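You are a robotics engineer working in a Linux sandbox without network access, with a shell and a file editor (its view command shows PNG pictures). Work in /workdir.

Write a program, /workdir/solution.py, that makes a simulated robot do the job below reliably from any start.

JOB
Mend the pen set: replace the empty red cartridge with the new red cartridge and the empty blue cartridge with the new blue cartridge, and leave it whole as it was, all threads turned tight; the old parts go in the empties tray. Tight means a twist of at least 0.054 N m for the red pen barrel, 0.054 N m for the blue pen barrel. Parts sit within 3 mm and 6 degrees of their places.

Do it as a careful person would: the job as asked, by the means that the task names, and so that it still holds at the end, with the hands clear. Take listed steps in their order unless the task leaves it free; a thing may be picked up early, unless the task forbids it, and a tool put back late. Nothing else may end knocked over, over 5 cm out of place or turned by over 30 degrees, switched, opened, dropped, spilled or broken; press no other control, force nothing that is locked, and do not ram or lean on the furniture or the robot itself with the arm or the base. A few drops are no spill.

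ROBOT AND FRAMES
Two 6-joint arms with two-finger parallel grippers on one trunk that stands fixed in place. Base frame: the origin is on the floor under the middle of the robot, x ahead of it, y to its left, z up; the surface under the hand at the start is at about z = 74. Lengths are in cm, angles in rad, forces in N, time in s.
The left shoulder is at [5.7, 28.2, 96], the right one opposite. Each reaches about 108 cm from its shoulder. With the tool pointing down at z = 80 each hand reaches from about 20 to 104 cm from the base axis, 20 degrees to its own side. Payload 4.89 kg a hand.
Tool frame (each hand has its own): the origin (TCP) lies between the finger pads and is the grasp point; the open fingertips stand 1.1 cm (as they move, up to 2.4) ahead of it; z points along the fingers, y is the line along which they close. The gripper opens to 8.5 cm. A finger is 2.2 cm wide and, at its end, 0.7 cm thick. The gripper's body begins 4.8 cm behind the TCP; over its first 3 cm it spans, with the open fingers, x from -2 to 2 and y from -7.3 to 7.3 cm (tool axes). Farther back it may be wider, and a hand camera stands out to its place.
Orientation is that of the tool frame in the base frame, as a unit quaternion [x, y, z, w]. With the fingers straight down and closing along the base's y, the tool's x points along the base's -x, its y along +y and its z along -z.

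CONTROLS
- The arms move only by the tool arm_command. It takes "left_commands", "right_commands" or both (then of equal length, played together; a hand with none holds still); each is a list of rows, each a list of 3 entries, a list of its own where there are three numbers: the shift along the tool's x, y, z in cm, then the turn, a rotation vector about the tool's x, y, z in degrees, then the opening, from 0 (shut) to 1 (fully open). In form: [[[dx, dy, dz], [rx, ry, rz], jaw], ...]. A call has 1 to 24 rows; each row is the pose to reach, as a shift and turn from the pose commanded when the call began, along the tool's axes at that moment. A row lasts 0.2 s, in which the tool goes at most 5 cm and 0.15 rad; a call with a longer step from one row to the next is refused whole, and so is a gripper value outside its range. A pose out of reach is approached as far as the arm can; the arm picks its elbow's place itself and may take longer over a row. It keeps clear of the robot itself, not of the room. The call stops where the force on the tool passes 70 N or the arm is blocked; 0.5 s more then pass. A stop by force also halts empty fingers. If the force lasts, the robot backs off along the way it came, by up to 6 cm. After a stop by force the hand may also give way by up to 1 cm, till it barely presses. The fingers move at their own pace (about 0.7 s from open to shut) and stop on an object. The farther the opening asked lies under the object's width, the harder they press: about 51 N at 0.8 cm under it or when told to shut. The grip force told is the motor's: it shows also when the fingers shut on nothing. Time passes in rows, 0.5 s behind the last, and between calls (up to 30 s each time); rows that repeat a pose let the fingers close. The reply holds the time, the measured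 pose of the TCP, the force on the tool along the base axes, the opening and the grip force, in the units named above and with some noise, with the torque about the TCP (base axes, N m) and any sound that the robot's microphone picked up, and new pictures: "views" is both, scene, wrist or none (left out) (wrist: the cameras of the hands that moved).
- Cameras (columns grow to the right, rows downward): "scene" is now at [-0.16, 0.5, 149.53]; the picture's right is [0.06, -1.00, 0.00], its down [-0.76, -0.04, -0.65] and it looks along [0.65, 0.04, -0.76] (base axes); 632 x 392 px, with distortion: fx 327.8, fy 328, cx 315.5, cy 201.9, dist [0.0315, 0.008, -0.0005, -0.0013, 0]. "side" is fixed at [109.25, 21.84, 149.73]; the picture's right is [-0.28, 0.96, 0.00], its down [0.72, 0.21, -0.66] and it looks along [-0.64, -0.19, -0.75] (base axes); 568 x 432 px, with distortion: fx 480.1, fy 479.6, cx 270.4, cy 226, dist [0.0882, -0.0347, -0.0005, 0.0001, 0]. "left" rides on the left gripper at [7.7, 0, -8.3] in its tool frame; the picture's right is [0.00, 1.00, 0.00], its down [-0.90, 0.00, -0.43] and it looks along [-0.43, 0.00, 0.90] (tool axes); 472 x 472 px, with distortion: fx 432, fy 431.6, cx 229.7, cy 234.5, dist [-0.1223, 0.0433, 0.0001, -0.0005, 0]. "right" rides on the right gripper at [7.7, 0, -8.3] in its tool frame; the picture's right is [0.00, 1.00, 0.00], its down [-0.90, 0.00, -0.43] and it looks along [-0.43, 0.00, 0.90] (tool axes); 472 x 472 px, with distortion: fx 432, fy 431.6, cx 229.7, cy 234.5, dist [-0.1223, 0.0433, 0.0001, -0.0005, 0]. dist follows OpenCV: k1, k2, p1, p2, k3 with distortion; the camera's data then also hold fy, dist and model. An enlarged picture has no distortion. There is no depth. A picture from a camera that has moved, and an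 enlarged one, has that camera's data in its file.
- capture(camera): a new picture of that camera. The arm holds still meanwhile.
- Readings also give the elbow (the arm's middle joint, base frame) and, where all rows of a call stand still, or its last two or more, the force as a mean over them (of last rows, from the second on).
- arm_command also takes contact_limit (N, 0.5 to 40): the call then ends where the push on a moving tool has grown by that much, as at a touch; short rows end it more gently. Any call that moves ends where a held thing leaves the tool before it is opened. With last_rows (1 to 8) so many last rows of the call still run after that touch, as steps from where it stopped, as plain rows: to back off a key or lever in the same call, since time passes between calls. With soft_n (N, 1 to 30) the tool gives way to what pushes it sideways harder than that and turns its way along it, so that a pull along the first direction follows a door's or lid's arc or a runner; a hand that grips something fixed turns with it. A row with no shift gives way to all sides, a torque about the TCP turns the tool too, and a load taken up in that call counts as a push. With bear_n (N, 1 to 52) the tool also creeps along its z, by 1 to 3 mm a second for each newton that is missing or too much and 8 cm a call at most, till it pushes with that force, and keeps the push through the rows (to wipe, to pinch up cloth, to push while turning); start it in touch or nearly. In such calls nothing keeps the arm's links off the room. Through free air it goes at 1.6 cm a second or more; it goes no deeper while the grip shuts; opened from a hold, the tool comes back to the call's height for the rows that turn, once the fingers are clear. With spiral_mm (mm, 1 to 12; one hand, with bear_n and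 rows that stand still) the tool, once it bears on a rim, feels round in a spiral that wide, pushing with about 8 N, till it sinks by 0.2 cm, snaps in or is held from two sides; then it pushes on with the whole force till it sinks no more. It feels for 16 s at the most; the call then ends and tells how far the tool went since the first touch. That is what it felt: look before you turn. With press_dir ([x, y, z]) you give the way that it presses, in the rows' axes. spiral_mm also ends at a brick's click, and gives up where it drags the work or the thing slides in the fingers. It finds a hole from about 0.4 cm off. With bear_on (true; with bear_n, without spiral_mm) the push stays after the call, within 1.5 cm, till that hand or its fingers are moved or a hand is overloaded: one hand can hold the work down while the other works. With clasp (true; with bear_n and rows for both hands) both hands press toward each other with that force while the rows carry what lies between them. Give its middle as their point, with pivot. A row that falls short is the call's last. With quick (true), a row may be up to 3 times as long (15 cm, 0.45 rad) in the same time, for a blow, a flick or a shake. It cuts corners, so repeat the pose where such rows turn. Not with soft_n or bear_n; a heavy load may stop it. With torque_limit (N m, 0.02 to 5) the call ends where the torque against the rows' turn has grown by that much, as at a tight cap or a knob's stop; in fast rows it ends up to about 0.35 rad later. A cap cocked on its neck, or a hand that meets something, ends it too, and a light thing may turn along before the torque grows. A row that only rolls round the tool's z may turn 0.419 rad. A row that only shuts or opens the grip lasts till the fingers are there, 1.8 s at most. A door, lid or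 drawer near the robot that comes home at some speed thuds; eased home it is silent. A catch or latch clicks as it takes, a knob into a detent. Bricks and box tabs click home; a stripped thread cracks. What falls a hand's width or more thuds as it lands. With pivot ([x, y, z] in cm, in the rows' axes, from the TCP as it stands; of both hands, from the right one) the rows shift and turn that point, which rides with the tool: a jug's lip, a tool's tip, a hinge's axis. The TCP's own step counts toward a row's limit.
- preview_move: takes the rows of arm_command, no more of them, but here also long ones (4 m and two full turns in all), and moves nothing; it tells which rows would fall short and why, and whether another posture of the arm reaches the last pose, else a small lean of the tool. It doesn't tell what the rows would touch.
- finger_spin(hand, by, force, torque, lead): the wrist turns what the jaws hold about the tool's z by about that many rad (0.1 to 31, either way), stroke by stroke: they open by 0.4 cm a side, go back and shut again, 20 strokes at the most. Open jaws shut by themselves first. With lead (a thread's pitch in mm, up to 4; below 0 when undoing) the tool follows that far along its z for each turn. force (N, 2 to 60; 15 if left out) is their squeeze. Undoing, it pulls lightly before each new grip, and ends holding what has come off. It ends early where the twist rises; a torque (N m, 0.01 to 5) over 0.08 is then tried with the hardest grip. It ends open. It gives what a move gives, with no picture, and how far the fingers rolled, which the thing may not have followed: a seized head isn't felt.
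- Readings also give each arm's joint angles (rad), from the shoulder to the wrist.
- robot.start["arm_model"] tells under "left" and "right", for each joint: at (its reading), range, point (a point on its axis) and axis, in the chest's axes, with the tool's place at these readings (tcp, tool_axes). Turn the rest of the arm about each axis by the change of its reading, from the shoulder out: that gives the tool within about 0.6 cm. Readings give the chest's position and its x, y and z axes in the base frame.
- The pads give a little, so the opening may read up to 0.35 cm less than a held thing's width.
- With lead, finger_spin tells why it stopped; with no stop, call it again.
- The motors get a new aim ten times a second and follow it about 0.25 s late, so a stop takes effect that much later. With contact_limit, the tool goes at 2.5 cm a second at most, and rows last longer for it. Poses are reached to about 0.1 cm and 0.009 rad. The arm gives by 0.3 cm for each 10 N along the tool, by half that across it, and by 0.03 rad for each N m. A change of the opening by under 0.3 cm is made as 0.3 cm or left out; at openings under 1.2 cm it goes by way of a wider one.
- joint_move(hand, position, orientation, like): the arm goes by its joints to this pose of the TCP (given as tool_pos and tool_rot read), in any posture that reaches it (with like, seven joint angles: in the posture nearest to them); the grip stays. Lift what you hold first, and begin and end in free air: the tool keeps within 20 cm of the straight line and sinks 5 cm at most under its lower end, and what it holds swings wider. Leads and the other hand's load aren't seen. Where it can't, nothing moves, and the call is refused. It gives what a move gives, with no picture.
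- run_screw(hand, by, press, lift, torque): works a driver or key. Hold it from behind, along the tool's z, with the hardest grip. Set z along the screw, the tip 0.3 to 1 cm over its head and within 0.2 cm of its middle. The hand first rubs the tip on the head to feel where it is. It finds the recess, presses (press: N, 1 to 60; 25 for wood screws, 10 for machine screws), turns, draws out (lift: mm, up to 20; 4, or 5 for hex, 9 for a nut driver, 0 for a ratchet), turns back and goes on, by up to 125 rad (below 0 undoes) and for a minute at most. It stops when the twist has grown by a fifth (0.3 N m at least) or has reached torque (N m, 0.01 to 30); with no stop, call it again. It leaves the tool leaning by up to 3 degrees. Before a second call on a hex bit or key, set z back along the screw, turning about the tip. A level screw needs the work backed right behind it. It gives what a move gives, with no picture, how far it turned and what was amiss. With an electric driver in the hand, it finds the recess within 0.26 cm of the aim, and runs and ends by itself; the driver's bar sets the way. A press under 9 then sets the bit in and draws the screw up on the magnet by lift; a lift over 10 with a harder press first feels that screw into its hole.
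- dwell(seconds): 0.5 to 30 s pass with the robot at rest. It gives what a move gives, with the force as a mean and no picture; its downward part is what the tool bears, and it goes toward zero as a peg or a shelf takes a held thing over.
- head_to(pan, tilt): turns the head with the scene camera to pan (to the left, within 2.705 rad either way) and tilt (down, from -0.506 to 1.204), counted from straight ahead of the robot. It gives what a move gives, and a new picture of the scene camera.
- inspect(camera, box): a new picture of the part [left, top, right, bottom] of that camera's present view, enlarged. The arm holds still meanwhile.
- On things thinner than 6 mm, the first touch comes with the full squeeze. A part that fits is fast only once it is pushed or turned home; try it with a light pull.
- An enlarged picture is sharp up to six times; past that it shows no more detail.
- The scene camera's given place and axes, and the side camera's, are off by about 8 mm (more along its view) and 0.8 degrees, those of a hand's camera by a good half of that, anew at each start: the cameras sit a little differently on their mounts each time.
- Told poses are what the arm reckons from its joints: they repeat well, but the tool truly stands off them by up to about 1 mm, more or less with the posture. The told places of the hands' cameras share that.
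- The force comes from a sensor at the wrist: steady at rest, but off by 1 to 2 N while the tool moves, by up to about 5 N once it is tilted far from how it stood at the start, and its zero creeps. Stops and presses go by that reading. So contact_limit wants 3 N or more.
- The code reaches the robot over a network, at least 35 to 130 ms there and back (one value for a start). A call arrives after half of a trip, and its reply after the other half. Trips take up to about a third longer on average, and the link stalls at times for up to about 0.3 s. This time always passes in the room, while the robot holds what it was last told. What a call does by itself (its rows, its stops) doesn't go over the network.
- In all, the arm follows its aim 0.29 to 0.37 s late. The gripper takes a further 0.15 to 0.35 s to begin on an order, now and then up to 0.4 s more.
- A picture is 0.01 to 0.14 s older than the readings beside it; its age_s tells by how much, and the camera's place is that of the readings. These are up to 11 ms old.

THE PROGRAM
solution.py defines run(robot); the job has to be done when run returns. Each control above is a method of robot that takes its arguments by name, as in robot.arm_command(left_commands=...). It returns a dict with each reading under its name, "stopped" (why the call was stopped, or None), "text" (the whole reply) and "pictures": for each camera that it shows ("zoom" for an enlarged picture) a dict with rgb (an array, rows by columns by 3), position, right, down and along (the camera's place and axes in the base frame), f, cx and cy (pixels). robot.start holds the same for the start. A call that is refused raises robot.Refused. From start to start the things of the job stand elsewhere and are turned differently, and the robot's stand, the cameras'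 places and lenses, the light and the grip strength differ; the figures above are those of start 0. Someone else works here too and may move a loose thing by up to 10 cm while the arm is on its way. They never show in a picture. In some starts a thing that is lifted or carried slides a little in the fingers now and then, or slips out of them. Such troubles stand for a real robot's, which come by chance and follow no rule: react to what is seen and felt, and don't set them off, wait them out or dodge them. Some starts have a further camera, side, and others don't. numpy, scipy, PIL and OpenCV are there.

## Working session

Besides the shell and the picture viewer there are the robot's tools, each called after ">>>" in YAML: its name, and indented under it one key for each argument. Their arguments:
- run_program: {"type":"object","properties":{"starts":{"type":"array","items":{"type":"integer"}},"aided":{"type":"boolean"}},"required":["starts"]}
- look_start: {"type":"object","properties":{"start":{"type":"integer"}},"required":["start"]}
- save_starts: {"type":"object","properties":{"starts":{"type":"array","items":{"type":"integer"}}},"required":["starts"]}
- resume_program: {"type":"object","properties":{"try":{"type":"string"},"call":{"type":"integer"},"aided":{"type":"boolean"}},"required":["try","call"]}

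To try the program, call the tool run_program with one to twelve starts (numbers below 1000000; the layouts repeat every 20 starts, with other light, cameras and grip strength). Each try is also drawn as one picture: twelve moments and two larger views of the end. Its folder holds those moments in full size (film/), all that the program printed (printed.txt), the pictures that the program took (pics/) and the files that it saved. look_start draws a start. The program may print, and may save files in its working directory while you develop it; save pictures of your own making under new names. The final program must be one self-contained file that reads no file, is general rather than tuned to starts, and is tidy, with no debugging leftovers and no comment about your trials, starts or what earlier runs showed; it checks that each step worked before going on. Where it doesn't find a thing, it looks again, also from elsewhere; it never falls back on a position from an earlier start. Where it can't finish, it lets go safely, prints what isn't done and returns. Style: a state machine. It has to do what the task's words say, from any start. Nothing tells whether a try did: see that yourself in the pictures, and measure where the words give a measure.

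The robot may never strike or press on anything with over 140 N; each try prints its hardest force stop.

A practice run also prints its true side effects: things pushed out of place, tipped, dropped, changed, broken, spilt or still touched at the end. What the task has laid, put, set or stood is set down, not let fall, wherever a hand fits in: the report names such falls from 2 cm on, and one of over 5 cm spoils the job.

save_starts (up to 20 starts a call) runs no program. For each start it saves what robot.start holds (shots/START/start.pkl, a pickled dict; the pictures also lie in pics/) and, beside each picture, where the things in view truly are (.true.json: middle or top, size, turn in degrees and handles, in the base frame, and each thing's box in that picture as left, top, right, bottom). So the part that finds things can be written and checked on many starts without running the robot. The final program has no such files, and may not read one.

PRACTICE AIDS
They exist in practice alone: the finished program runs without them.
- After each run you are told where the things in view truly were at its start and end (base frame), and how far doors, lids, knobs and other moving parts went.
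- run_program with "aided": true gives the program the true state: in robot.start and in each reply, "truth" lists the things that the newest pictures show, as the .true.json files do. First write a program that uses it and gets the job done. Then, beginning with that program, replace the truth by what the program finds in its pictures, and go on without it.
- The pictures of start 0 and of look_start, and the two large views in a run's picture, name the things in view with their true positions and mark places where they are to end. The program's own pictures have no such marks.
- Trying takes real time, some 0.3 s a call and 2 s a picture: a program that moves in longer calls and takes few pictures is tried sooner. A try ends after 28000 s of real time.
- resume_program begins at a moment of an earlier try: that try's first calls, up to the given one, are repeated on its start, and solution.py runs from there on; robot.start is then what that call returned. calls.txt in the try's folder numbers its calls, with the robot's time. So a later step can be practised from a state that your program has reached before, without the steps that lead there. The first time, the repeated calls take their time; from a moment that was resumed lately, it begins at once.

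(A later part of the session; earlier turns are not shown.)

```bash
cd /workdir && ls && ls src && wc -l src/*.py && cat build.sh && cat src/a_head.py
```

```text
__pycache__
build.sh
cal0.py
cal1.py
dev.py
ds.py
exp1.py
exp2.py
g1.py
h_drops.py
lib0.py
m1.py
mont.py
pics
reach.py
runs
short.py
shots
solution.py
src
src_bak1
st1.py
start0
t2.py
t_cal.py
t_coarse.py
t_find.py
t_fl.py
t_post.py
tab.py
v
vis0.py
a_head.py
b_vision.py
c_parts.py
d_arm.py
e_bench.py
f_find.py
g_job.py
  105 src/a_head.py
  300 src/b_vision.py
   56 src/c_parts.py
  221 src/d_arm.py
   95 src/e_bench.py
   96 src/f_find.py
  459 src/g_job.py
 1332 total
#!/bin/bash
# ./build.sh            -> final solution.py
# ./build.sh dev [hook] -> with logging harness (and a hook file)
cd /workdir
cat src/[a-z]_*.py > solution.py
if [ "$1" = dev ]; then echo "CFG = {}" >> solution.py; [ -n "$2" ] && cat "$2" >> solution.py; cat dev.py >> solution.py; fi
python3 -m py_compile solution.py && wc -l solution.py
"""Mend a two-pen desk set: swap both ink cartridges and screw the barrels back on.

For each pen, red first, the barrel is unscrewed and stood on a peg of the rest, the
empty cartridge is pulled while the other hand holds the stand down and is laid in the
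tray, the new one is pushed home, and the barrel is screwed tight again.

Lengths are in cm, angles in rad, forces in N; positions are in the base frame.
"""
from collections import Counter
from contextlib import suppress
from dataclasses import dataclass, replace
from enum import Enum, auto
from functools import lru_cache
from itertools import product

import cv2
import numpy as np
from scipy.ndimage import gaussian_filter1d, maximum_filter
from scipy.optimize import least_squares, minimize
from scipy.spatial.transform import Rotation

# Heights.
TABLE = 74.0
MAT_TOP = TABLE + 0.8
STAND_TOP = MAT_TOP + 2.25
FLANGE_TOP = MAT_TOP + 2.55     # the gold ring round the foot of each pen
NECK_TOP = MAT_TOP + 6.5        # the threaded neck of a nib section
THREAD_START = MAT_TOP + 6.1    # a barrel's foot, resting loose on its thread
BARREL_SEAT = MAT_TOP + 5.8     # a barrel's foot, screwed home
CARTRIDGE_SEAT = MAT_TOP + 5.3  # a cartridge's nose, pushed home
HOLDER_TOP = MAT_TOP + 1.7
HOLE_FLOOR = MAT_TOP + 0.4
REST_TOP = MAT_TOP + 0.8
PEG_TOP = MAT_TOP + 2.8
TRAY_FLOOR = MAT_TOP + 0.4
TRAY_RIM = MAT_TOP + 2.5
LEAFLET_TOP = MAT_TOP + 26.0
LOOKOUT = MAT_TOP + 18.0        # the TCP's height for a look at what lies below
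HIGHEST_CARRY = MAT_TOP + 19.0  # the TCP's height as it takes a barrel over a pen

# Sizes; places on a block are counted along and across it from its middle.
PEN_OFFSET = 4.2
FLANGE_RADIUS = 1.385
FLANGE_THICKNESS = 0.2
CARTRIDGE_RADIUS, CARTRIDGE_LENGTH = 0.365, 3.8
CARTRIDGE_PROFILE = ((0.0, 0.35, 0.75, CARTRIDGE_LENGTH), (0.26, 0.26, 0.365, 0.365))
BARREL_PROFILE = ((0.0, 4.0, 6.3, 7.25), (0.775, 0.775, 0.69, 0.45))
TRAY_WALL = 0.45
PEGS = ((-3.0, 0.0), (3.0, 0.0))
HOLES = tuple(product((-4.0, 0.0, 4.0), (-2.2, 2.2)))
LEAFLET_FOOT = 15.0             # the leaflet leans back from this far behind the mat's middle
TABLE_END = 48.0                # farther than this beside the mat's middle, furniture may stand
THREAD_LEAD = 0.1 / (2 * np.pi)

# The arms and hands.
ARM_LENGTH = 81.7               # upper arm and forearm together
ARM_OFFSET = 13.3               # the wrist stands this far beside their plane
WRIST_LINK = 10.0
HAND_LENGTH = 24.2              # from the wrist to the TCP
MOST_STRETCH = 0.99
FULL_OPENING = 8.5
FINGERTIP = 2.4                 # shut fingertips stand this far ahead of the TCP
FINGER_HALF_WIDTH = 1.1
GIVE = 0.03                     # cm that the arm yields along the tool for each N
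WRIST_SWING = 2.9               # the wrist's roll is used this far either way
MOST_ROWS = 24

# Forces and twists (N m).
TOUCH = 4.0
HOLD_DOWN = 35.0
FIRMEST_PUSH = 48.0
TIGHT = 0.1

MOST_STROKES = 8
MOST_TRIES = 5


class Setback(Exception):
    """A step did not work out; it may be tried again."""


class Slipped(Setback):
    """The part that was being carried has left the fingers."""


def heading(angle):
    return np.array([np.cos(angle), np.sin(angle)])


def bearing(vector):
    return np.arctan2(vector[1], vector[0])


def wrapped(angle, period=2 * np.pi):
    return (angle + period / 2) % period - period / 2


def unit(vectors):
    return vectors / (np.linalg.norm(vectors, axis=-1, keepdims=True) + 1e-9)


def ramp(value, zero, one):
    return np.clip((value - zero) / (one - zero), 0.0, 1.0)
```

```bash
cd /workdir && cat src/b_vision.py src/c_parts.py
```

```text
# ---------------------------------------------------------------- pictures

class View:
    """A picture with its camera; mount corrects the camera's told place and turn."""

    def __init__(self, picture, mount=np.zeros(6)):
        self.image = picture["rgb"].astype(np.float32)
        axes = np.array([picture["right"], picture["down"], picture["along"]], float).T
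        self.told_axes = Rotation.from_matrix(axes).as_matrix()
        self.told_position = np.array(picture["position"], float)
        self.focal = np.array([picture["f"], picture.get("fy", picture["f"])])
        self.middle = np.array([picture["cx"], picture["cy"]])
        self.distortion = np.array(picture.get("dist", np.zeros(5)), float)
        self.remount(mount)

    def remount(self, mount):
        self.position = self.told_position + self.told_axes @ mount[:3]
        self.axes = self.told_axes @ Rotation.from_rotvec(mount[3:]).as_matrix()

    def rays(self, points):
        """Directions to the points, in the camera's axes."""
        return (np.asarray(points, float) - self.position) @ self.axes

    def project(self, points):
        rays = self.rays(points)
        depth = np.maximum(rays[..., 2], 1e-3)
        x, y = rays[..., 0] / depth, rays[..., 1] / depth
        k1, k2, p1, p2, k3 = self.distortion
        r2 = np.minimum(x * x + y * y, 2.0)
        gain = 1 + r2 * (k1 + r2 * (k2 + r2 * k3))
        bent = np.stack([x * gain + 2 * p1 * x * y + p2 * (r2 + 2 * x * x),
                         y * gain + 2 * p2 * x * y + p1 * (r2 + 2 * y * y)], -1)
        return bent * self.focal + self.middle

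    def sample(self, points, image=None):
        """The picture's values where a 2-D array of points shows; NaN outside it."""
        pixels = np.clip(self.project(points), -1e4, 1e4).astype(np.float32)
        return cv2.remap(self.image if image is None else image, pixels, None,
                         cv2.INTER_LINEAR, borderValue=(np.nan,) * 4)


def at_height(xy, z):
    return np.concatenate([xy, np.broadcast_to(z, xy.shape[:-1])[..., None]], -1)


def square_grid(centre, half, step):
    offsets = step * np.arange(-round(half / step), round(half / step) + 1)
    return np.stack(np.meshgrid(offsets, offsets, indexing="ij"), -1) + centre


def teal(rgb):
    """How much a colour is the mat's, from 0 to 1."""
    r, g, b = np.moveaxis(rgb, -1, 0)
    return ramp((np.minimum(g, b) - r) / (g + 15), 0.15, 0.3) * ramp(b / (g + 5), 1.35, 1.2)


def warmth(rgb):
    return (rgb[..., 0] - rgb[..., 2]) / (rgb[..., 0] + rgb[..., 2] + 20)


def gold(rgb):
    return (rgb[..., :2].mean(-1) - rgb[..., 2]) / (rgb.mean(-1) + 20)


def ink(rgb, colour):
    """How purely red or blue a colour is; wood, gold and teal come out near 0."""
    r, g, b = np.moveaxis(rgb, -1, 0)
    if colour == "red":
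        return (r - np.maximum(g, b) - 1.5 * np.maximum(g - b, 0)) / (r + 25)
    return (b - np.maximum(g, r) - 0.3 * np.maximum(g - r, 0)) / (b + 25)


def strongest_edges(signal, margin):
    """For each row, the index of its steepest rise and the same to a fraction."""
    slope = gaussian_filter1d(np.nan_to_num(signal), 2.0, axis=1, order=1)
    index = margin + np.argmax(slope[:, margin:-margin], axis=1)
    before, peak, after = (slope[np.arange(len(slope)), index + k] for k in (-1, 0, 1))
    bend = np.minimum(before - 2 * peak + after, -1e-6)
    return index, index + np.clip(0.5 * (before - after) / bend, -1, 1)


def beside(samples, index, offsets):
    """The mean colour of each row at these offsets from its index."""
    return samples[np.arange(len(samples))[:, None], index[:, None] + offsets].mean(1)


# ---------------------------------------------------------------- blocks on the mat

@dataclass(eq=False)
class Block:
    """A flat, oblong thing; yaw is the heading of its long side."""
    name: str
    length: float
    width: float
    top: float
    wooden: bool = False
    centre: np.ndarray = None
    yaw: float = np.pi / 2

    def put(self, centre, yaw):
        self.centre = np.array(centre, float)
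        self.yaw += wrapped(yaw - self.yaw, np.pi)

    @property
    def axes(self):
        return np.array([heading(self.yaw), heading(self.yaw + np.pi / 2)])

    def point(self, spot):
        return self.centre + np.asarray(spot, float) @ self.axes

    def spot(self, xy):
        return (xy - self.centre) @ self.axes.T

    def covers(self, xy, margin=0.0):
        half = np.array([self.length, self.width]) / 2 + margin
        return (np.abs(self.spot(xy)) <= half).all(-1)


def find_mat(view, mat):
    """Place the mat on the largest teal patch ahead of the robot, if it has its size."""
    step = 0.5
    grid = square_grid(np.array([70.0, 0.0]), 60.0, step)
    mask = (teal(np.nan_to_num(view.sample(at_height(grid, MAT_TOP)))) > 0.5) & (grid[..., 0] < 110)
    count, labels, stats, _ = cv2.connectedComponentsWithStats(mask.astype(np.uint8))
    if count < 2:
        return False
    patch = grid[labels == 1 + np.argmax(stats[1:, cv2.CC_STAT_AREA])]
    centre, sides, angle = cv2.minAreaRect(patch.astype(np.float32))
    if abs(max(sides) - mat.length) > 7 or abs(min(sides) - mat.width) > 7:
        return False
    mat.put(centre, np.radians(angle + (90 if sides[0] < sides[1] else 0)))
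    return True


def match_block(view, block, around, reach, mat, others):
    """Place a block roughly: where its shape is filled with its tint and ringed by mat."""
    step = 0.5
    grid = square_grid(around, reach + block.length / 2 + 3, step)
    rgb = view.sample(at_height(grid, (block.top + MAT_TOP) / 2))
    tint = ramp(warmth(rgb), 0.03, 0.12) if block.wooden else ramp(warmth(rgb), 0.24, 0.16)
    ground = np.nan_to_num(teal(rgb), nan=0.5).astype(np.float32)
    body = np.nan_to_num((1 - teal(rgb)) * tint, nan=0.5).astype(np.float32)
    taken = np.any([~mat.covers(grid)] + [other.covers(grid, 0.7) for other in others], 0)
    body[taken], ground[taken] = 0.0, 0.7
    cells = square_grid(np.zeros(2), block.length / 2 + 5, step)
    near = np.linalg.norm(grid - around, axis=-1) <= reach
    best = (1.4, None, None)
    for yaw in np.radians(np.arange(0, 180, 4)):
        shape = Block("", block.length, block.width, block.top, centre=np.zeros(2), yaw=yaw)
        inside = shape.covers(cells)
        ring = shape.covers(cells, 2.0) & ~shape.covers(cells, 0.5)
        score = near * sum(cv2.filter2D(image, -1, (kernel / kernel.sum()).astype(np.float32))
                           for image, kernel in ((body, inside), (ground, ring)))
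        peak = np.unravel_index(np.argmax(score), score.shape)
        if score[peak] > best[0]:
            best = (score[peak], grid[peak], yaw)
    if best[1] is not None:
        block.put(*best[1:])
    return best[1] is not None


def find_stand(view, stand, mat):
    """Place the stand roughly, by its pens; its yaw heads from the blue to the red one."""
    grid = square_grid(mat.centre, mat.length / 2, 0.5)
    grid = grid[None, mat.covers(grid, -2.5)]
    feet = []
    for colour in ("red", "blue"):
        column = np.mean([ramp(ink(np.nan_to_num(view.sample(at_height(grid, z))), colour), 0, 0.4)
                          for z in BARREL_SEAT + np.linspace(0.5, 7.0, 10)], 0)
        if column.max() < 0.4:
            return False
        feet.append(grid[column > 0.93 * column.max()].mean(0))
    if abs(np.linalg.norm(feet[0] - feet[1]) - 2 * PEN_OFFSET) > 2.5:
        return False
    stand.centre, stand.yaw = np.mean(feet, 0), bearing(feet[0] - feet[1])
    return True


def outline_edges(view, block, window):
    """Points along a block's outline, their normals, and how far out the mat begins."""
    spots, normals = [], []
    half = np.array([block.length, block.width]) / 2
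    for axis, sign in product((0, 1), (-1, 1)):
        for along in np.arange(0.9 - half[1 - axis], half[1 - axis] - 0.8, 0.25):
            spots.append(np.roll([sign * half[axis], along], axis))
            normals.append(np.roll([sign, 0], axis))
    points, normals = block.point(spots), np.array(normals) @ block.axes
    side_shows = ((view.position[:2] - points) * normals).sum(1) > 0
    height = np.where(side_shows, MAT_TOP, block.top)
    step, margin = 0.03, 10
    offsets = step * np.arange(-round(window / step) - margin, round(window / step) + margin + 1)
    lines = points[:, None] + offsets[:, None] * normals[:, None]
    rgb = view.sample(at_height(lines, height[:, None]))
    index, fine = strongest_edges(teal(rgb) + (rgb @ [-2, 1, 1]) / 200, margin)
    gap = np.arange(5, margin)
    found = (np.isfinite(rgb).all((1, 2)) & (teal(beside(rgb, index, gap)) > 0.7)
             & (teal(beside(rgb, index, -gap)) < 0.5))
    return points[found], normals[found], offsets[0] + step * fine[found]


def fit_outline(view, block):
    """Refine a block's place by its outline on the mat; keep it where that fails."""
    trial = Block("", block.length, block.width, block.top, centre=block.centre, yaw=block.yaw)
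    for window in (1.5, 0.8, 0.4):
        points, normals, offsets = outline_edges(view, trial, window)
        if len(points) < 25:
            return False
        arms = points - trial.centre
        effect = np.c_[normals, arms[:, 0] * normals[:, 1] - arms[:, 1] * normals[:, 0],
                       np.ones(len(points))]
        fit = least_squares(lambda x: np.r_[effect @ x - offsets, 1.5 * x[3]], np.zeros(4),
                            loss="cauchy", f_scale=window / 5)
        trial.put(trial.centre + fit.x[:2], trial.yaw + fit.x[2])
    close = np.abs(fit.fun[:-1]) < 0.15
    sides = np.round(normals[close] @ trial.axes.T)
    seen = [np.sum(sides[:, axis] == sign) >= 5 for axis, sign in product((0, 1), (-1, 1))]
    if sum(seen) < 3 or abs(fit.x[3]) > 0.4:
        return False
    block.put(trial.centre, trial.yaw)
    return True


# ---------------------------------------------------------------- the pens' flanges

def flange_edges(view, centre, window):
    """Rays, in the camera's axes, to where a flange's gold meets the marble."""
    step, margin = 0.02, 10
    count = round(window / step) + margin
    radii = FLANGE_RADIUS + step * np.arange(-count, count + 1)
    spokes = heading(np.linspace(0, 2 * np.pi, 90, endpoint=False)).T
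    rgb = view.sample(at_height(centre + radii[:, None] * spokes[:, None], FLANGE_TOP))
    index, fine = strongest_edges(rgb @ [-0.5, -0.5, 1], margin)
    inner, outer = beside(rgb, index, np.arange(-8, -4)), beside(rgb, index, np.arange(5, 10))
    found = (np.isfinite(rgb).all((1, 2)) & (gold(inner) > gold(outer) + 0.12)
             & (inner[:, 1] > 0.55 * inner[:, 0]) & (np.abs(gold(outer)) < 0.33)
             & (outer[:, 0] < 1.25 * outer[:, 1]) & (outer.mean(1) > 50))
    edges = centre + (radii[0] + step * fine)[:, None] * spokes
    return view.rays(at_height(edges[found], FLANGE_TOP))


def flange_misses(view, rays, centre):
    """By how much each ray passes outside a flange that stands at centre."""
    directions = rays @ view.axes.T
    slopes, start = directions[:, :2] / directions[:, 2:], view.position[:2] - centre
    nearest = -(slopes @ start) / np.maximum((slopes ** 2).sum(1), 1e-9)
    top = FLANGE_TOP - view.position[2]
    drop = np.clip(nearest, top - FLANGE_THICKNESS, top)
    return np.linalg.norm(start + slopes * drop[:, None], axis=1) - FLANGE_RADIUS


def fit_flange(view, centre):
    """The middle of the flange near centre and the rays to its edge, or None."""
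    for window in (0.35, 0.25, 0.15):
        rays = flange_edges(view, centre, window)
        if len(rays) < 25:
            return None
        fit = least_squares(lambda xy: flange_misses(view, rays, xy), centre,
                            loss="cauchy", f_scale=window / 6)
        centre = fit.x
    return (centre, rays) if np.sum(np.abs(fit.fun) < 0.05) >= 25 else None


def fit_stand(view, stand, socket):
    """Refine the stand's place by its outline, then the pen at socket by its flange."""
    outlined = fit_outline(view, stand)
    near, far = fit_flange(view, stand.point(socket)), fit_flange(view, stand.point(-socket))
    if near and far and abs(np.linalg.norm(near[0] - far[0]) - 2 * PEN_OFFSET) < 0.2:
        stand.put(stand.centre, bearing(near[0] - far[0]))
    elif not (outlined and near and np.linalg.norm(near[0] - stand.point(socket)) < 0.35):
        return outlined
    stand.put(near[0] - socket @ stand.axes, stand.yaw)
    return True


def solve_mount(sightings):
    """A hand camera's mounting error from (view, side, middle, rays) of both flanges."""
    middles = [np.mean([middle for _, s, middle, _ in sightings if s == side], 0)
               for side in (1, -1)]

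    def misses(x):
        parts = []
        for view, side, _, rays in sightings:
            view.remount(x[:6])
            parts.append(flange_misses(view, rays, x[6:8] if side > 0 else x[8:10]))
        return np.concatenate(parts)

    def priors(x):
        spacing = np.linalg.norm(x[6:8] - x[8:10]) - 2 * PEN_OFFSET
        return np.r_[x[:3] / (0.4, 0.4, 0.8), x[3:6] / 0.008, spacing / 0.005]

    x = np.r_[np.zeros(6), middles[0], middles[1]]
    weights = 1.0
    for _ in range(4):
        x = least_squares(lambda x: np.r_[misses(x) * weights / 0.08, priors(x)], x,
                          x_scale="jac", max_nfev=8).x
        errors = np.abs(misses(x))
        weights = 1 / np.hypot(1, errors / max(0.03, 3 * np.median(errors)))
    return x[:6], np.median(errors)


# ---------------------------------------------------------------- loose parts

class Place(Enum):
    SEATED = auto()     # screwed or pushed home on its pen
    PERCHED = auto()    # on its pen, but not fast
    STORED = auto()     # upright in the holder or on the rest
    HELD = auto()
    LOOSE = auto()      # somewhere near its last known place
    DISCARDED = auto()


class Part:
    """A barrel or a cartridge. Counted from its foot, profile gives distances and the radii
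    there, coloured the stretch that has the ink's colour, and hang the TCP in an upright grip."""

    def __init__(self, name, pen, profile, coloured, hang):
        self.name, self.pen = name, pen
        self.profile, self.coloured, self.hang = profile, coloured, hang
        self.length, self.radius = map(max, profile)
        self.opening = 2 * self.radius + 1.3    # fingers this far apart go round it freely
        self.place = self.base = self.spot = self.foot = self.last_seen = None

    def put(self, place, base=None, spot=None, foot=None):
        self.place, self.base, self.spot, self.foot = place, base, spot, foot

    def lose(self, xy):
        self.put(Place.LOOSE)
        self.last_seen = xy

    @property
    def xy(self):
        return self.base.point(self.spot)


class Pen:
    """One pen and the parts that belong to it; socket is its place on the stand."""

    def __init__(self, colour, side, stand, holder):
        self.colour, self.socket = colour, np.array([side * PEN_OFFSET, 0.0])
        self.barrel = Part(f"{colour} barrel", self, BARREL_PROFILE, (0.5, 7.1), 4.4)
        self.empty = Part(f"empty {colour} cartridge", self, CARTRIDGE_PROFILE, (1.1, 1.3), 4.0)
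        self.new = Part(f"new {colour} cartridge", self, CARTRIDGE_PROFILE, (0.1, 3.7), 4.0)
        self.barrel.put(Place.SEATED, stand, self.socket, BARREL_SEAT)
        self.empty.put(Place.SEATED, stand, self.socket, CARTRIDGE_SEAT)
        self.new.put(Place.STORED, holder, None, HOLE_FLOOR)
        self.turned = 0.0                   # how far the barrel has been screwed back on


def inked(view, part, xy, foot):
    """How strongly the part's colour shows where it would stand."""
    ring = np.vstack([np.zeros(2), 0.6 * part.radius * heading(np.arange(6) * np.pi / 3).T])
    heights = foot + part.length * np.linspace(0.5, 1.0, 10)
    rgb = view.sample(at_height(np.tile(xy + ring, (len(heights), 1, 1)), heights[:, None]))
    return np.percentile(ink(np.nan_to_num(rgb), part.pen.colour), 80)
```

```bash
cd /workdir && cat src/d_arm.py src/e_bench.py
```

```text
# ---------------------------------------------------------------- arms

@dataclass(eq=False)
class Pose:
    """A hand's pose. At yaw 0 its camera is on the robot's side; lean points the way
    that the wrist leans out from above the fingers and is as long as that angle."""
    xy: np.ndarray
    z: float
    yaw: float = 0.0
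    lean: np.ndarray = (0.0, 0.0)

    @property
    def position(self):
        return np.r_[self.xy, self.z]

    @property
    def rotation(self):
        return (Rotation.from_rotvec([-self.lean[1], self.lean[0], 0.0])
                * Rotation.from_rotvec([0.0, 0.0, self.yaw]) * Rotation.from_quat([0, 1, 0, 0]))

    def at(self, z):
        return replace(self, z=z)

    def shifted(self, shift):
        return replace(self, xy=self.xy + shift[:2], z=self.z + shift[2])

    def backed(self, distance):
        """Drawn back along the fingers."""
        return self.shifted(self.rotation.apply([0.0, 0.0, -distance]))

    def gap(self, other):
        """How far another pose is off, a turn counted at 10 cm from the TCP."""
        return np.linalg.norm(np.r_[other.position - self.position, 10 * (other.yaw - self.yaw),
                                    10 * np.subtract(other.lean, self.lean)])

    def path_to(self, goal, stride, swing):
        """Poses that lead to the goal in steps of at most stride cm and swing rad."""
        first, last = (np.r_[pose.position, pose.yaw, pose.lean] for pose in (self, goal))
        way = last - first
        steps = max(np.linalg.norm(way[:3]) / stride, (abs(way[3]) + np.hypot(*way[4:])) / swing)
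        return [Pose(v[:2], v[2], v[3], v[4:]) for v in np.linspace(first, last, int(steps) + 2)[1:]]


def tipped(xy, z, yaw, tip):
    """A pose that is tipped about the fingers' closing line, the camera rising."""
    return Pose(xy, z, yaw, tip * heading(yaw))


@lru_cache
def hand_shape(width):
    """Points that fill a hand at this opening, in the tool's axes."""
    half, knuckle = width / 2, 6.3 + 0.13 * width
    z = np.r_[-30:-12:2.0, -12:-2.5:1.0, -2.0, -1.4, -0.6, 0.2, 1.0, 1.7, FINGERTIP][:, None, None]
    outer = np.interp(z, (-20, -16, -10, -7, -6, -2, -1.4, 1.7, FINGERTIP),
                      (5.5, 4.2, 4.2, knuckle, knuckle, half + 3.3, half + 1.25, half + 1.25, half + 0.7))
    inner = np.where(z > -4.8, half, 0.0)
    x = np.linspace(-1, 1, 7) * np.interp(z, (-20, -16, -10, -8, -4.8, -1.4),
                                          (5.5, 3.8, 3.8, 2.0, 2.0, FINGER_HALF_WIDTH))
    y = inner + (outer - inner) * np.linspace(0, 1, 6)[:, None]
    side = np.stack(np.broadcast_arrays(x, y, z), -1).reshape(-1, 3)
    camera = list(product(np.linspace(-5.4, 9.8, 16), (-1.4, 0, 1.4), (-11.6, -8.2)))
    return np.vstack([side, side * (1, -1, 1), camera])


class Arm:
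    """One arm with its hand, its camera and the part that it holds."""

    def __init__(self, robot, name, readings):
        self.robot, self.name, self.readings = robot, name, readings
        self.side = 1 if name == "left" else -1
        model = robot.start["arm_model"][name]
        self.root = readings["chest position"] + np.dot(model["point"][0], readings["chest axes"])
        self.roll_sign = np.sign(model["axis"][6][2])
        self.aim = self.pose        # the pose last commanded
        self.mount = None
        self.opening = FULL_OPENING
        self.load = None
        self.ends = None            # the held part's foot and top, in the tool's axes

    def reading(self, key):
        return np.array(self.readings[f"{self.name}_{key}"], float)

    @property
    def twist(self):
        """The wrist's roll from the middle of its range, counted like yaw."""
        return self.roll_sign * self.reading("joint angles")[6]

    @property
    def pose(self):
        return self.as_pose(self.reading("tool_pos"), Rotation.from_quat(self.reading("tool_rot")))

    def as_pose(self, position, rotation):
        up = rotation.apply([0.0, 0.0, -1.0])
        lean = up[:2] / np.sinc(np.arccos(min(up[2], 1.0)) / np.pi)
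        yaw = -(Pose(position[:2], position[2], 0.0, lean).rotation.inv() * rotation).as_rotvec()[2]
        return Pose(position[:2], position[2], self.twist + wrapped(yaw - self.twist), lean)

    def shape(self):
        """Points that fill the hand and what it holds, in the tool's axes."""
        points = hand_shape(self.opening)
        if self.load is None:
            return points
        spokes = self.load.radius * np.vstack([np.eye(3), -np.eye(3)])
        return np.vstack([points, *(spokes + point for point in np.linspace(*self.ends, 6))])

    def posture(self, pose):
        """The share of its length that the arm needs for a pose, and the wrist's roll there."""
        up = pose.rotation.apply([0.0, 0.0, -1.0])
        wrist = pose.position + HAND_LENGTH * up - self.root
        swing = bearing(wrist) + self.side * np.arcsin(ARM_OFFSET / np.hypot(*wrist[:2]))
        plane = np.array([np.r_[heading(swing), 0.0], [0.0, 0.0, 1.0]])
        link = heading(bearing(plane @ up) - np.pi / 2) @ plane
        roll = bearing(-pose.rotation.inv().apply(link))
        return (np.linalg.norm(plane @ (wrist - WRIST_LINK * link)) / ARM_LENGTH,
                pose.yaw - swing + wrapped(roll - pose.yaw + swing))

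    def stretch(self, xy):
        return self.posture(Pose(xy, HIGHEST_CARRY))[0]

    def reaches(self, pose, limit=MOST_STRETCH):
        """Whether the hand can take this pose and rise from it."""
        stretch, roll = self.posture(pose.at(HIGHEST_CARRY))
        return stretch < limit and abs(roll) < WRIST_SWING

    def lookout(self, xy, yaw, rise=0.0):
        """A pose that points the hand at a place, leaning toward the shoulder if it is far."""
        for angle in np.arange(0.0, 0.7, 0.1):
            lean = angle * heading(bearing(self.root[:2] - xy))
            pose = Pose(xy, STAND_TOP, yaw, lean).backed(LOOKOUT - STAND_TOP + rise)
            if self.posture(pose)[0] < 0.96:
                break
        return pose

    def send(self, rows, **options):
        """Play rows of (shift, turn); raise Slipped if the held part goes missing."""
        start, (shift, turn) = self.aim, rows[-1]
        commands = [[np.asarray(row[0], float).tolist(), np.degrees(row[1]).tolist(),
                     self.opening / FULL_OPENING] for row in rows]
        reply = self.robot.arm_command(**{f"{self.name}_commands": commands}, **options)
        self.readings.update(reply)
        if reply["stopped"] or "bear_n" in options:
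            self.aim = self.pose
        else:
            self.aim = self.as_pose(start.position + start.rotation.apply(shift),
                                    start.rotation * Rotation.from_rotvec(turn))
        if self.load is not None and self.reading("grip_width") < self.load.radius:
            part, self.load = self.load, None
            back = start.xy - self.pose.xy
            part.lose(self.pose.xy + back * min(1.0, 3.0 / (np.linalg.norm(back) + 1e-6)))
            raise Slipped(f"the {part.name} slipped from the fingers")
        return reply

    def stay(self, rows=3, **options):
        return self.send([(np.zeros(3), np.zeros(3))] * rows, **options)

    def force(self):
        """The steady upward force on the tool."""
        self.stay()
        return self.reading("mean force")[2]

    def follow(self, goal, stride=4.0, **options):
        """Go straight to a pose; False if the robot stopped on the way."""
        path = self.aim.path_to(goal, stride, 0.12)
        for first in range(0, len(path), MOST_ROWS):
            origin, back = self.aim.position, self.aim.rotation.inv()
            rows = [(back.apply(pose.position - origin), (back * pose.rotation).as_rotvec())
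                    for pose in path[first:first + MOST_ROWS]]
            if self.send(rows, **options)["stopped"]:
                return False
        return True

    def move(self, goal, stride=4.0):
        """Go straight to a pose through free air."""
        for attempt in range(3):
            if self.aim.gap(self.pose) > 0.25:
                self.aim = self.pose
            if self.aim.gap(goal) < 0.01:
                return
            if attempt == 2 or not self.follow(goal, stride):
                raise Setback(f"the {self.name} hand did not get where it should")

    def feel(self, goal, stride=0.2):
        """Creep to a pose; True if the hand met something first."""
        return not self.follow(goal, stride, contact_limit=TOUCH)

    def roll(self, angle, lead=0.0, swing=0.4, **options):
        """Turn clockwise about the fingers, advancing by lead per rad; False if stopped."""
        steps = int(abs(angle) / swing) + 1
        for first in range(0, steps, MOST_ROWS):
            turns = angle / steps * np.arange(1, min(MOST_ROWS, steps - first) + 1)
            if self.send([((0, 0, lead * t), (0, 0, t)) for t in turns], **options)["stopped"]:
                return False
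        return True

    def open(self, opening):
        """Set the fingers' opening, letting go of what they hold."""
        self.load = None
        if opening != self.opening:
            self.opening = opening
            self.stay(2)

    def grip(self, part, gently=False):
        """Shut the fingers; True if they stop on something as thick as the part."""
        self.open(2 * part.radius - 0.35 if gently else 0.0)
        return (self.reading("finger_force") > 8.0
                and abs(self.reading("grip_width") - 2 * part.radius) < 0.3)

    def hold(self, part, ends=None):
        """Note that the gripped part is carried from now on: upright, or with its ends there."""
        self.load = part
        if ends is None:
            self.ends = np.outer([part.hang, part.hang - part.length], [0.0, 0.0, 1.0])
        else:
            self.ends = self.pose.rotation.inv().apply(ends - self.pose.position)
        part.put(Place.HELD)

    def look(self):
        picture = self.robot.capture(camera=self.name)["pictures"][self.name]
        return View(picture) if self.mount is None else View(picture, self.mount)


# ---------------------------------------------------------------- what stands where

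class Bench:
    """The things of the job, and the room that they leave for a hand."""

    def __init__(self):
        self.mat = Block("mat", 64.0, 28.0, MAT_TOP)
        self.stand = Block("pen stand", 18.0, 10.0, STAND_TOP)
        self.holder = Block("cartridge holder", 12.0, 8.0, HOLDER_TOP, wooden=True)
        self.tray = Block("empties tray", 10.0, 7.5, TRAY_RIM)
        self.rest = Block("barrel rest", 11.0, 5.0, REST_TOP, wooden=True)
        self.blocks = (self.stand, self.holder, self.tray, self.rest)
        self.pens = [Pen(colour, side, self.stand, self.holder)
                     for colour, side in (("red", 1), ("blue", -1))]
        self.parts = [part for pen in self.pens for part in (pen.barrel, pen.empty, pen.new)]

    def others(self, block):
        return [other for other in self.blocks if other is not block and other.centre is not None]

    def posts(self):
        """(place, radius, top) of all that sticks up from the blocks and the mat."""
        for pen in self.pens:
            yield self.stand.point(pen.socket), FLANGE_RADIUS, FLANGE_TOP
            yield self.stand.point(pen.socket), 0.9, NECK_TOP
        for spot in PEGS:
            yield self.rest.point(spot), 0.5, PEG_TOP
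        for spot in HOLES:
            yield self.holder.point(spot), CARTRIDGE_RADIUS, HOLE_FLOOR + CARTRIDGE_LENGTH
        for part in self.parts:
            if part.spot is not None:
                yield part.xy, part.radius, part.foot + part.length

    def alike(self, part):
        """(ends, radius) of what else has a part's colour."""
        pen = part.pen
        upright = [(self.stand.point(pen.socket), 0.9, FLANGE_TOP + 1.0, NECK_TOP)] + [
            (other.xy, other.radius, other.foot, other.foot + other.length)
            for other in (pen.barrel, pen.new) if other.spot is not None]
        return [(np.array([np.r_[xy, foot], np.r_[xy, top]]), radius) for xy, radius, foot, top in upright]

    def ground(self, xy, margin=0.0, leaflet=True):
        """The height of the table and the blocks at these places, all grown by the margin."""
        along, across = np.moveaxis(self.mat.spot(xy), -1, 0)
        slope = leaflet * 1.9 * (margin - across - LEAFLET_FOOT)
        height = np.clip(TABLE + np.where(np.abs(along) > TABLE_END, np.inf, slope), TABLE, LEAFLET_TOP)
        for block in (self.mat, *self.blocks):
            top = block.top
            if block is self.tray:
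                top = np.where(block.covers(xy, -TRAY_WALL - margin), TRAY_FLOOR, top)
            height = np.where(block.covers(xy, margin), np.maximum(height, top), height)
        return height

    def headroom(self, shape, pose, margin, spare=None):
        """How far a hand could sink; a post at the spared place does not count."""
        points = pose.position + pose.rotation.apply(shape)
        xy = points[:, :2]
        height = self.ground(xy, margin)
        for place, radius, top in self.posts():
            if spare is None or np.linalg.norm(place - spare) > 0.6:
                near = ((xy - place) ** 2).sum(1) < (radius + margin) ** 2
                height[near] = np.maximum(height[near], top)
        return np.min(points[:, 2] - height - np.where(shape[:, 2] < -1.5, margin, 0.0))

    def roomiest(self, choices, spare=None):
        """The poses of the first choice, a list of (arm, opening, pose), that is within
        reach and has about as much room as any; None if none has room."""
        for limit in (MOST_STRETCH, 1.03):
            reached = [choice for choice in choices
                       if all(arm.reaches(pose, limit) for arm, _, pose in choice)]
            for margin, choice in product((1.0, 0.6, 0.3, 0.1), reached):
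                if all(self.headroom(hand_shape(opening), pose, margin, spare) >= 0
                       for _, opening, pose in choice):
                    return [pose for _, _, pose in choice]
        return None

    def crossing_height(self, shape, start, goal):
        """The height to which both ends of a straight way must be raised for it to be clear."""
        path = [start] + start.path_to(goal, 1.5, 0.2)
        needed = [pose.z + 0.8 - self.headroom(shape, pose, 1.0) for pose in path]
        height = min(start.z, goal.z)
        while np.any(np.linspace(max(start.z, height), max(goal.z, height), len(path)) < needed):
            height += 0.25
        return height

    def free_spots(self, near):
        """Places on the mat with room round them, the nearest first."""
        grid = self.mat.point(list(product(np.arange(-28, 29, 2.0), np.arange(-6, 11, 2.0))))
        room = np.zeros(len(grid))
        for margin in np.arange(1.0, 8.0):
            room += self.ground(grid, margin) <= MAT_TOP
        for place, _, _ in self.posts():
            room = np.minimum(room, np.linalg.norm(grid - place, axis=1) - 1)
        return grid[np.argsort(np.linalg.norm(grid - near, axis=1) - 10 * room)]
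```

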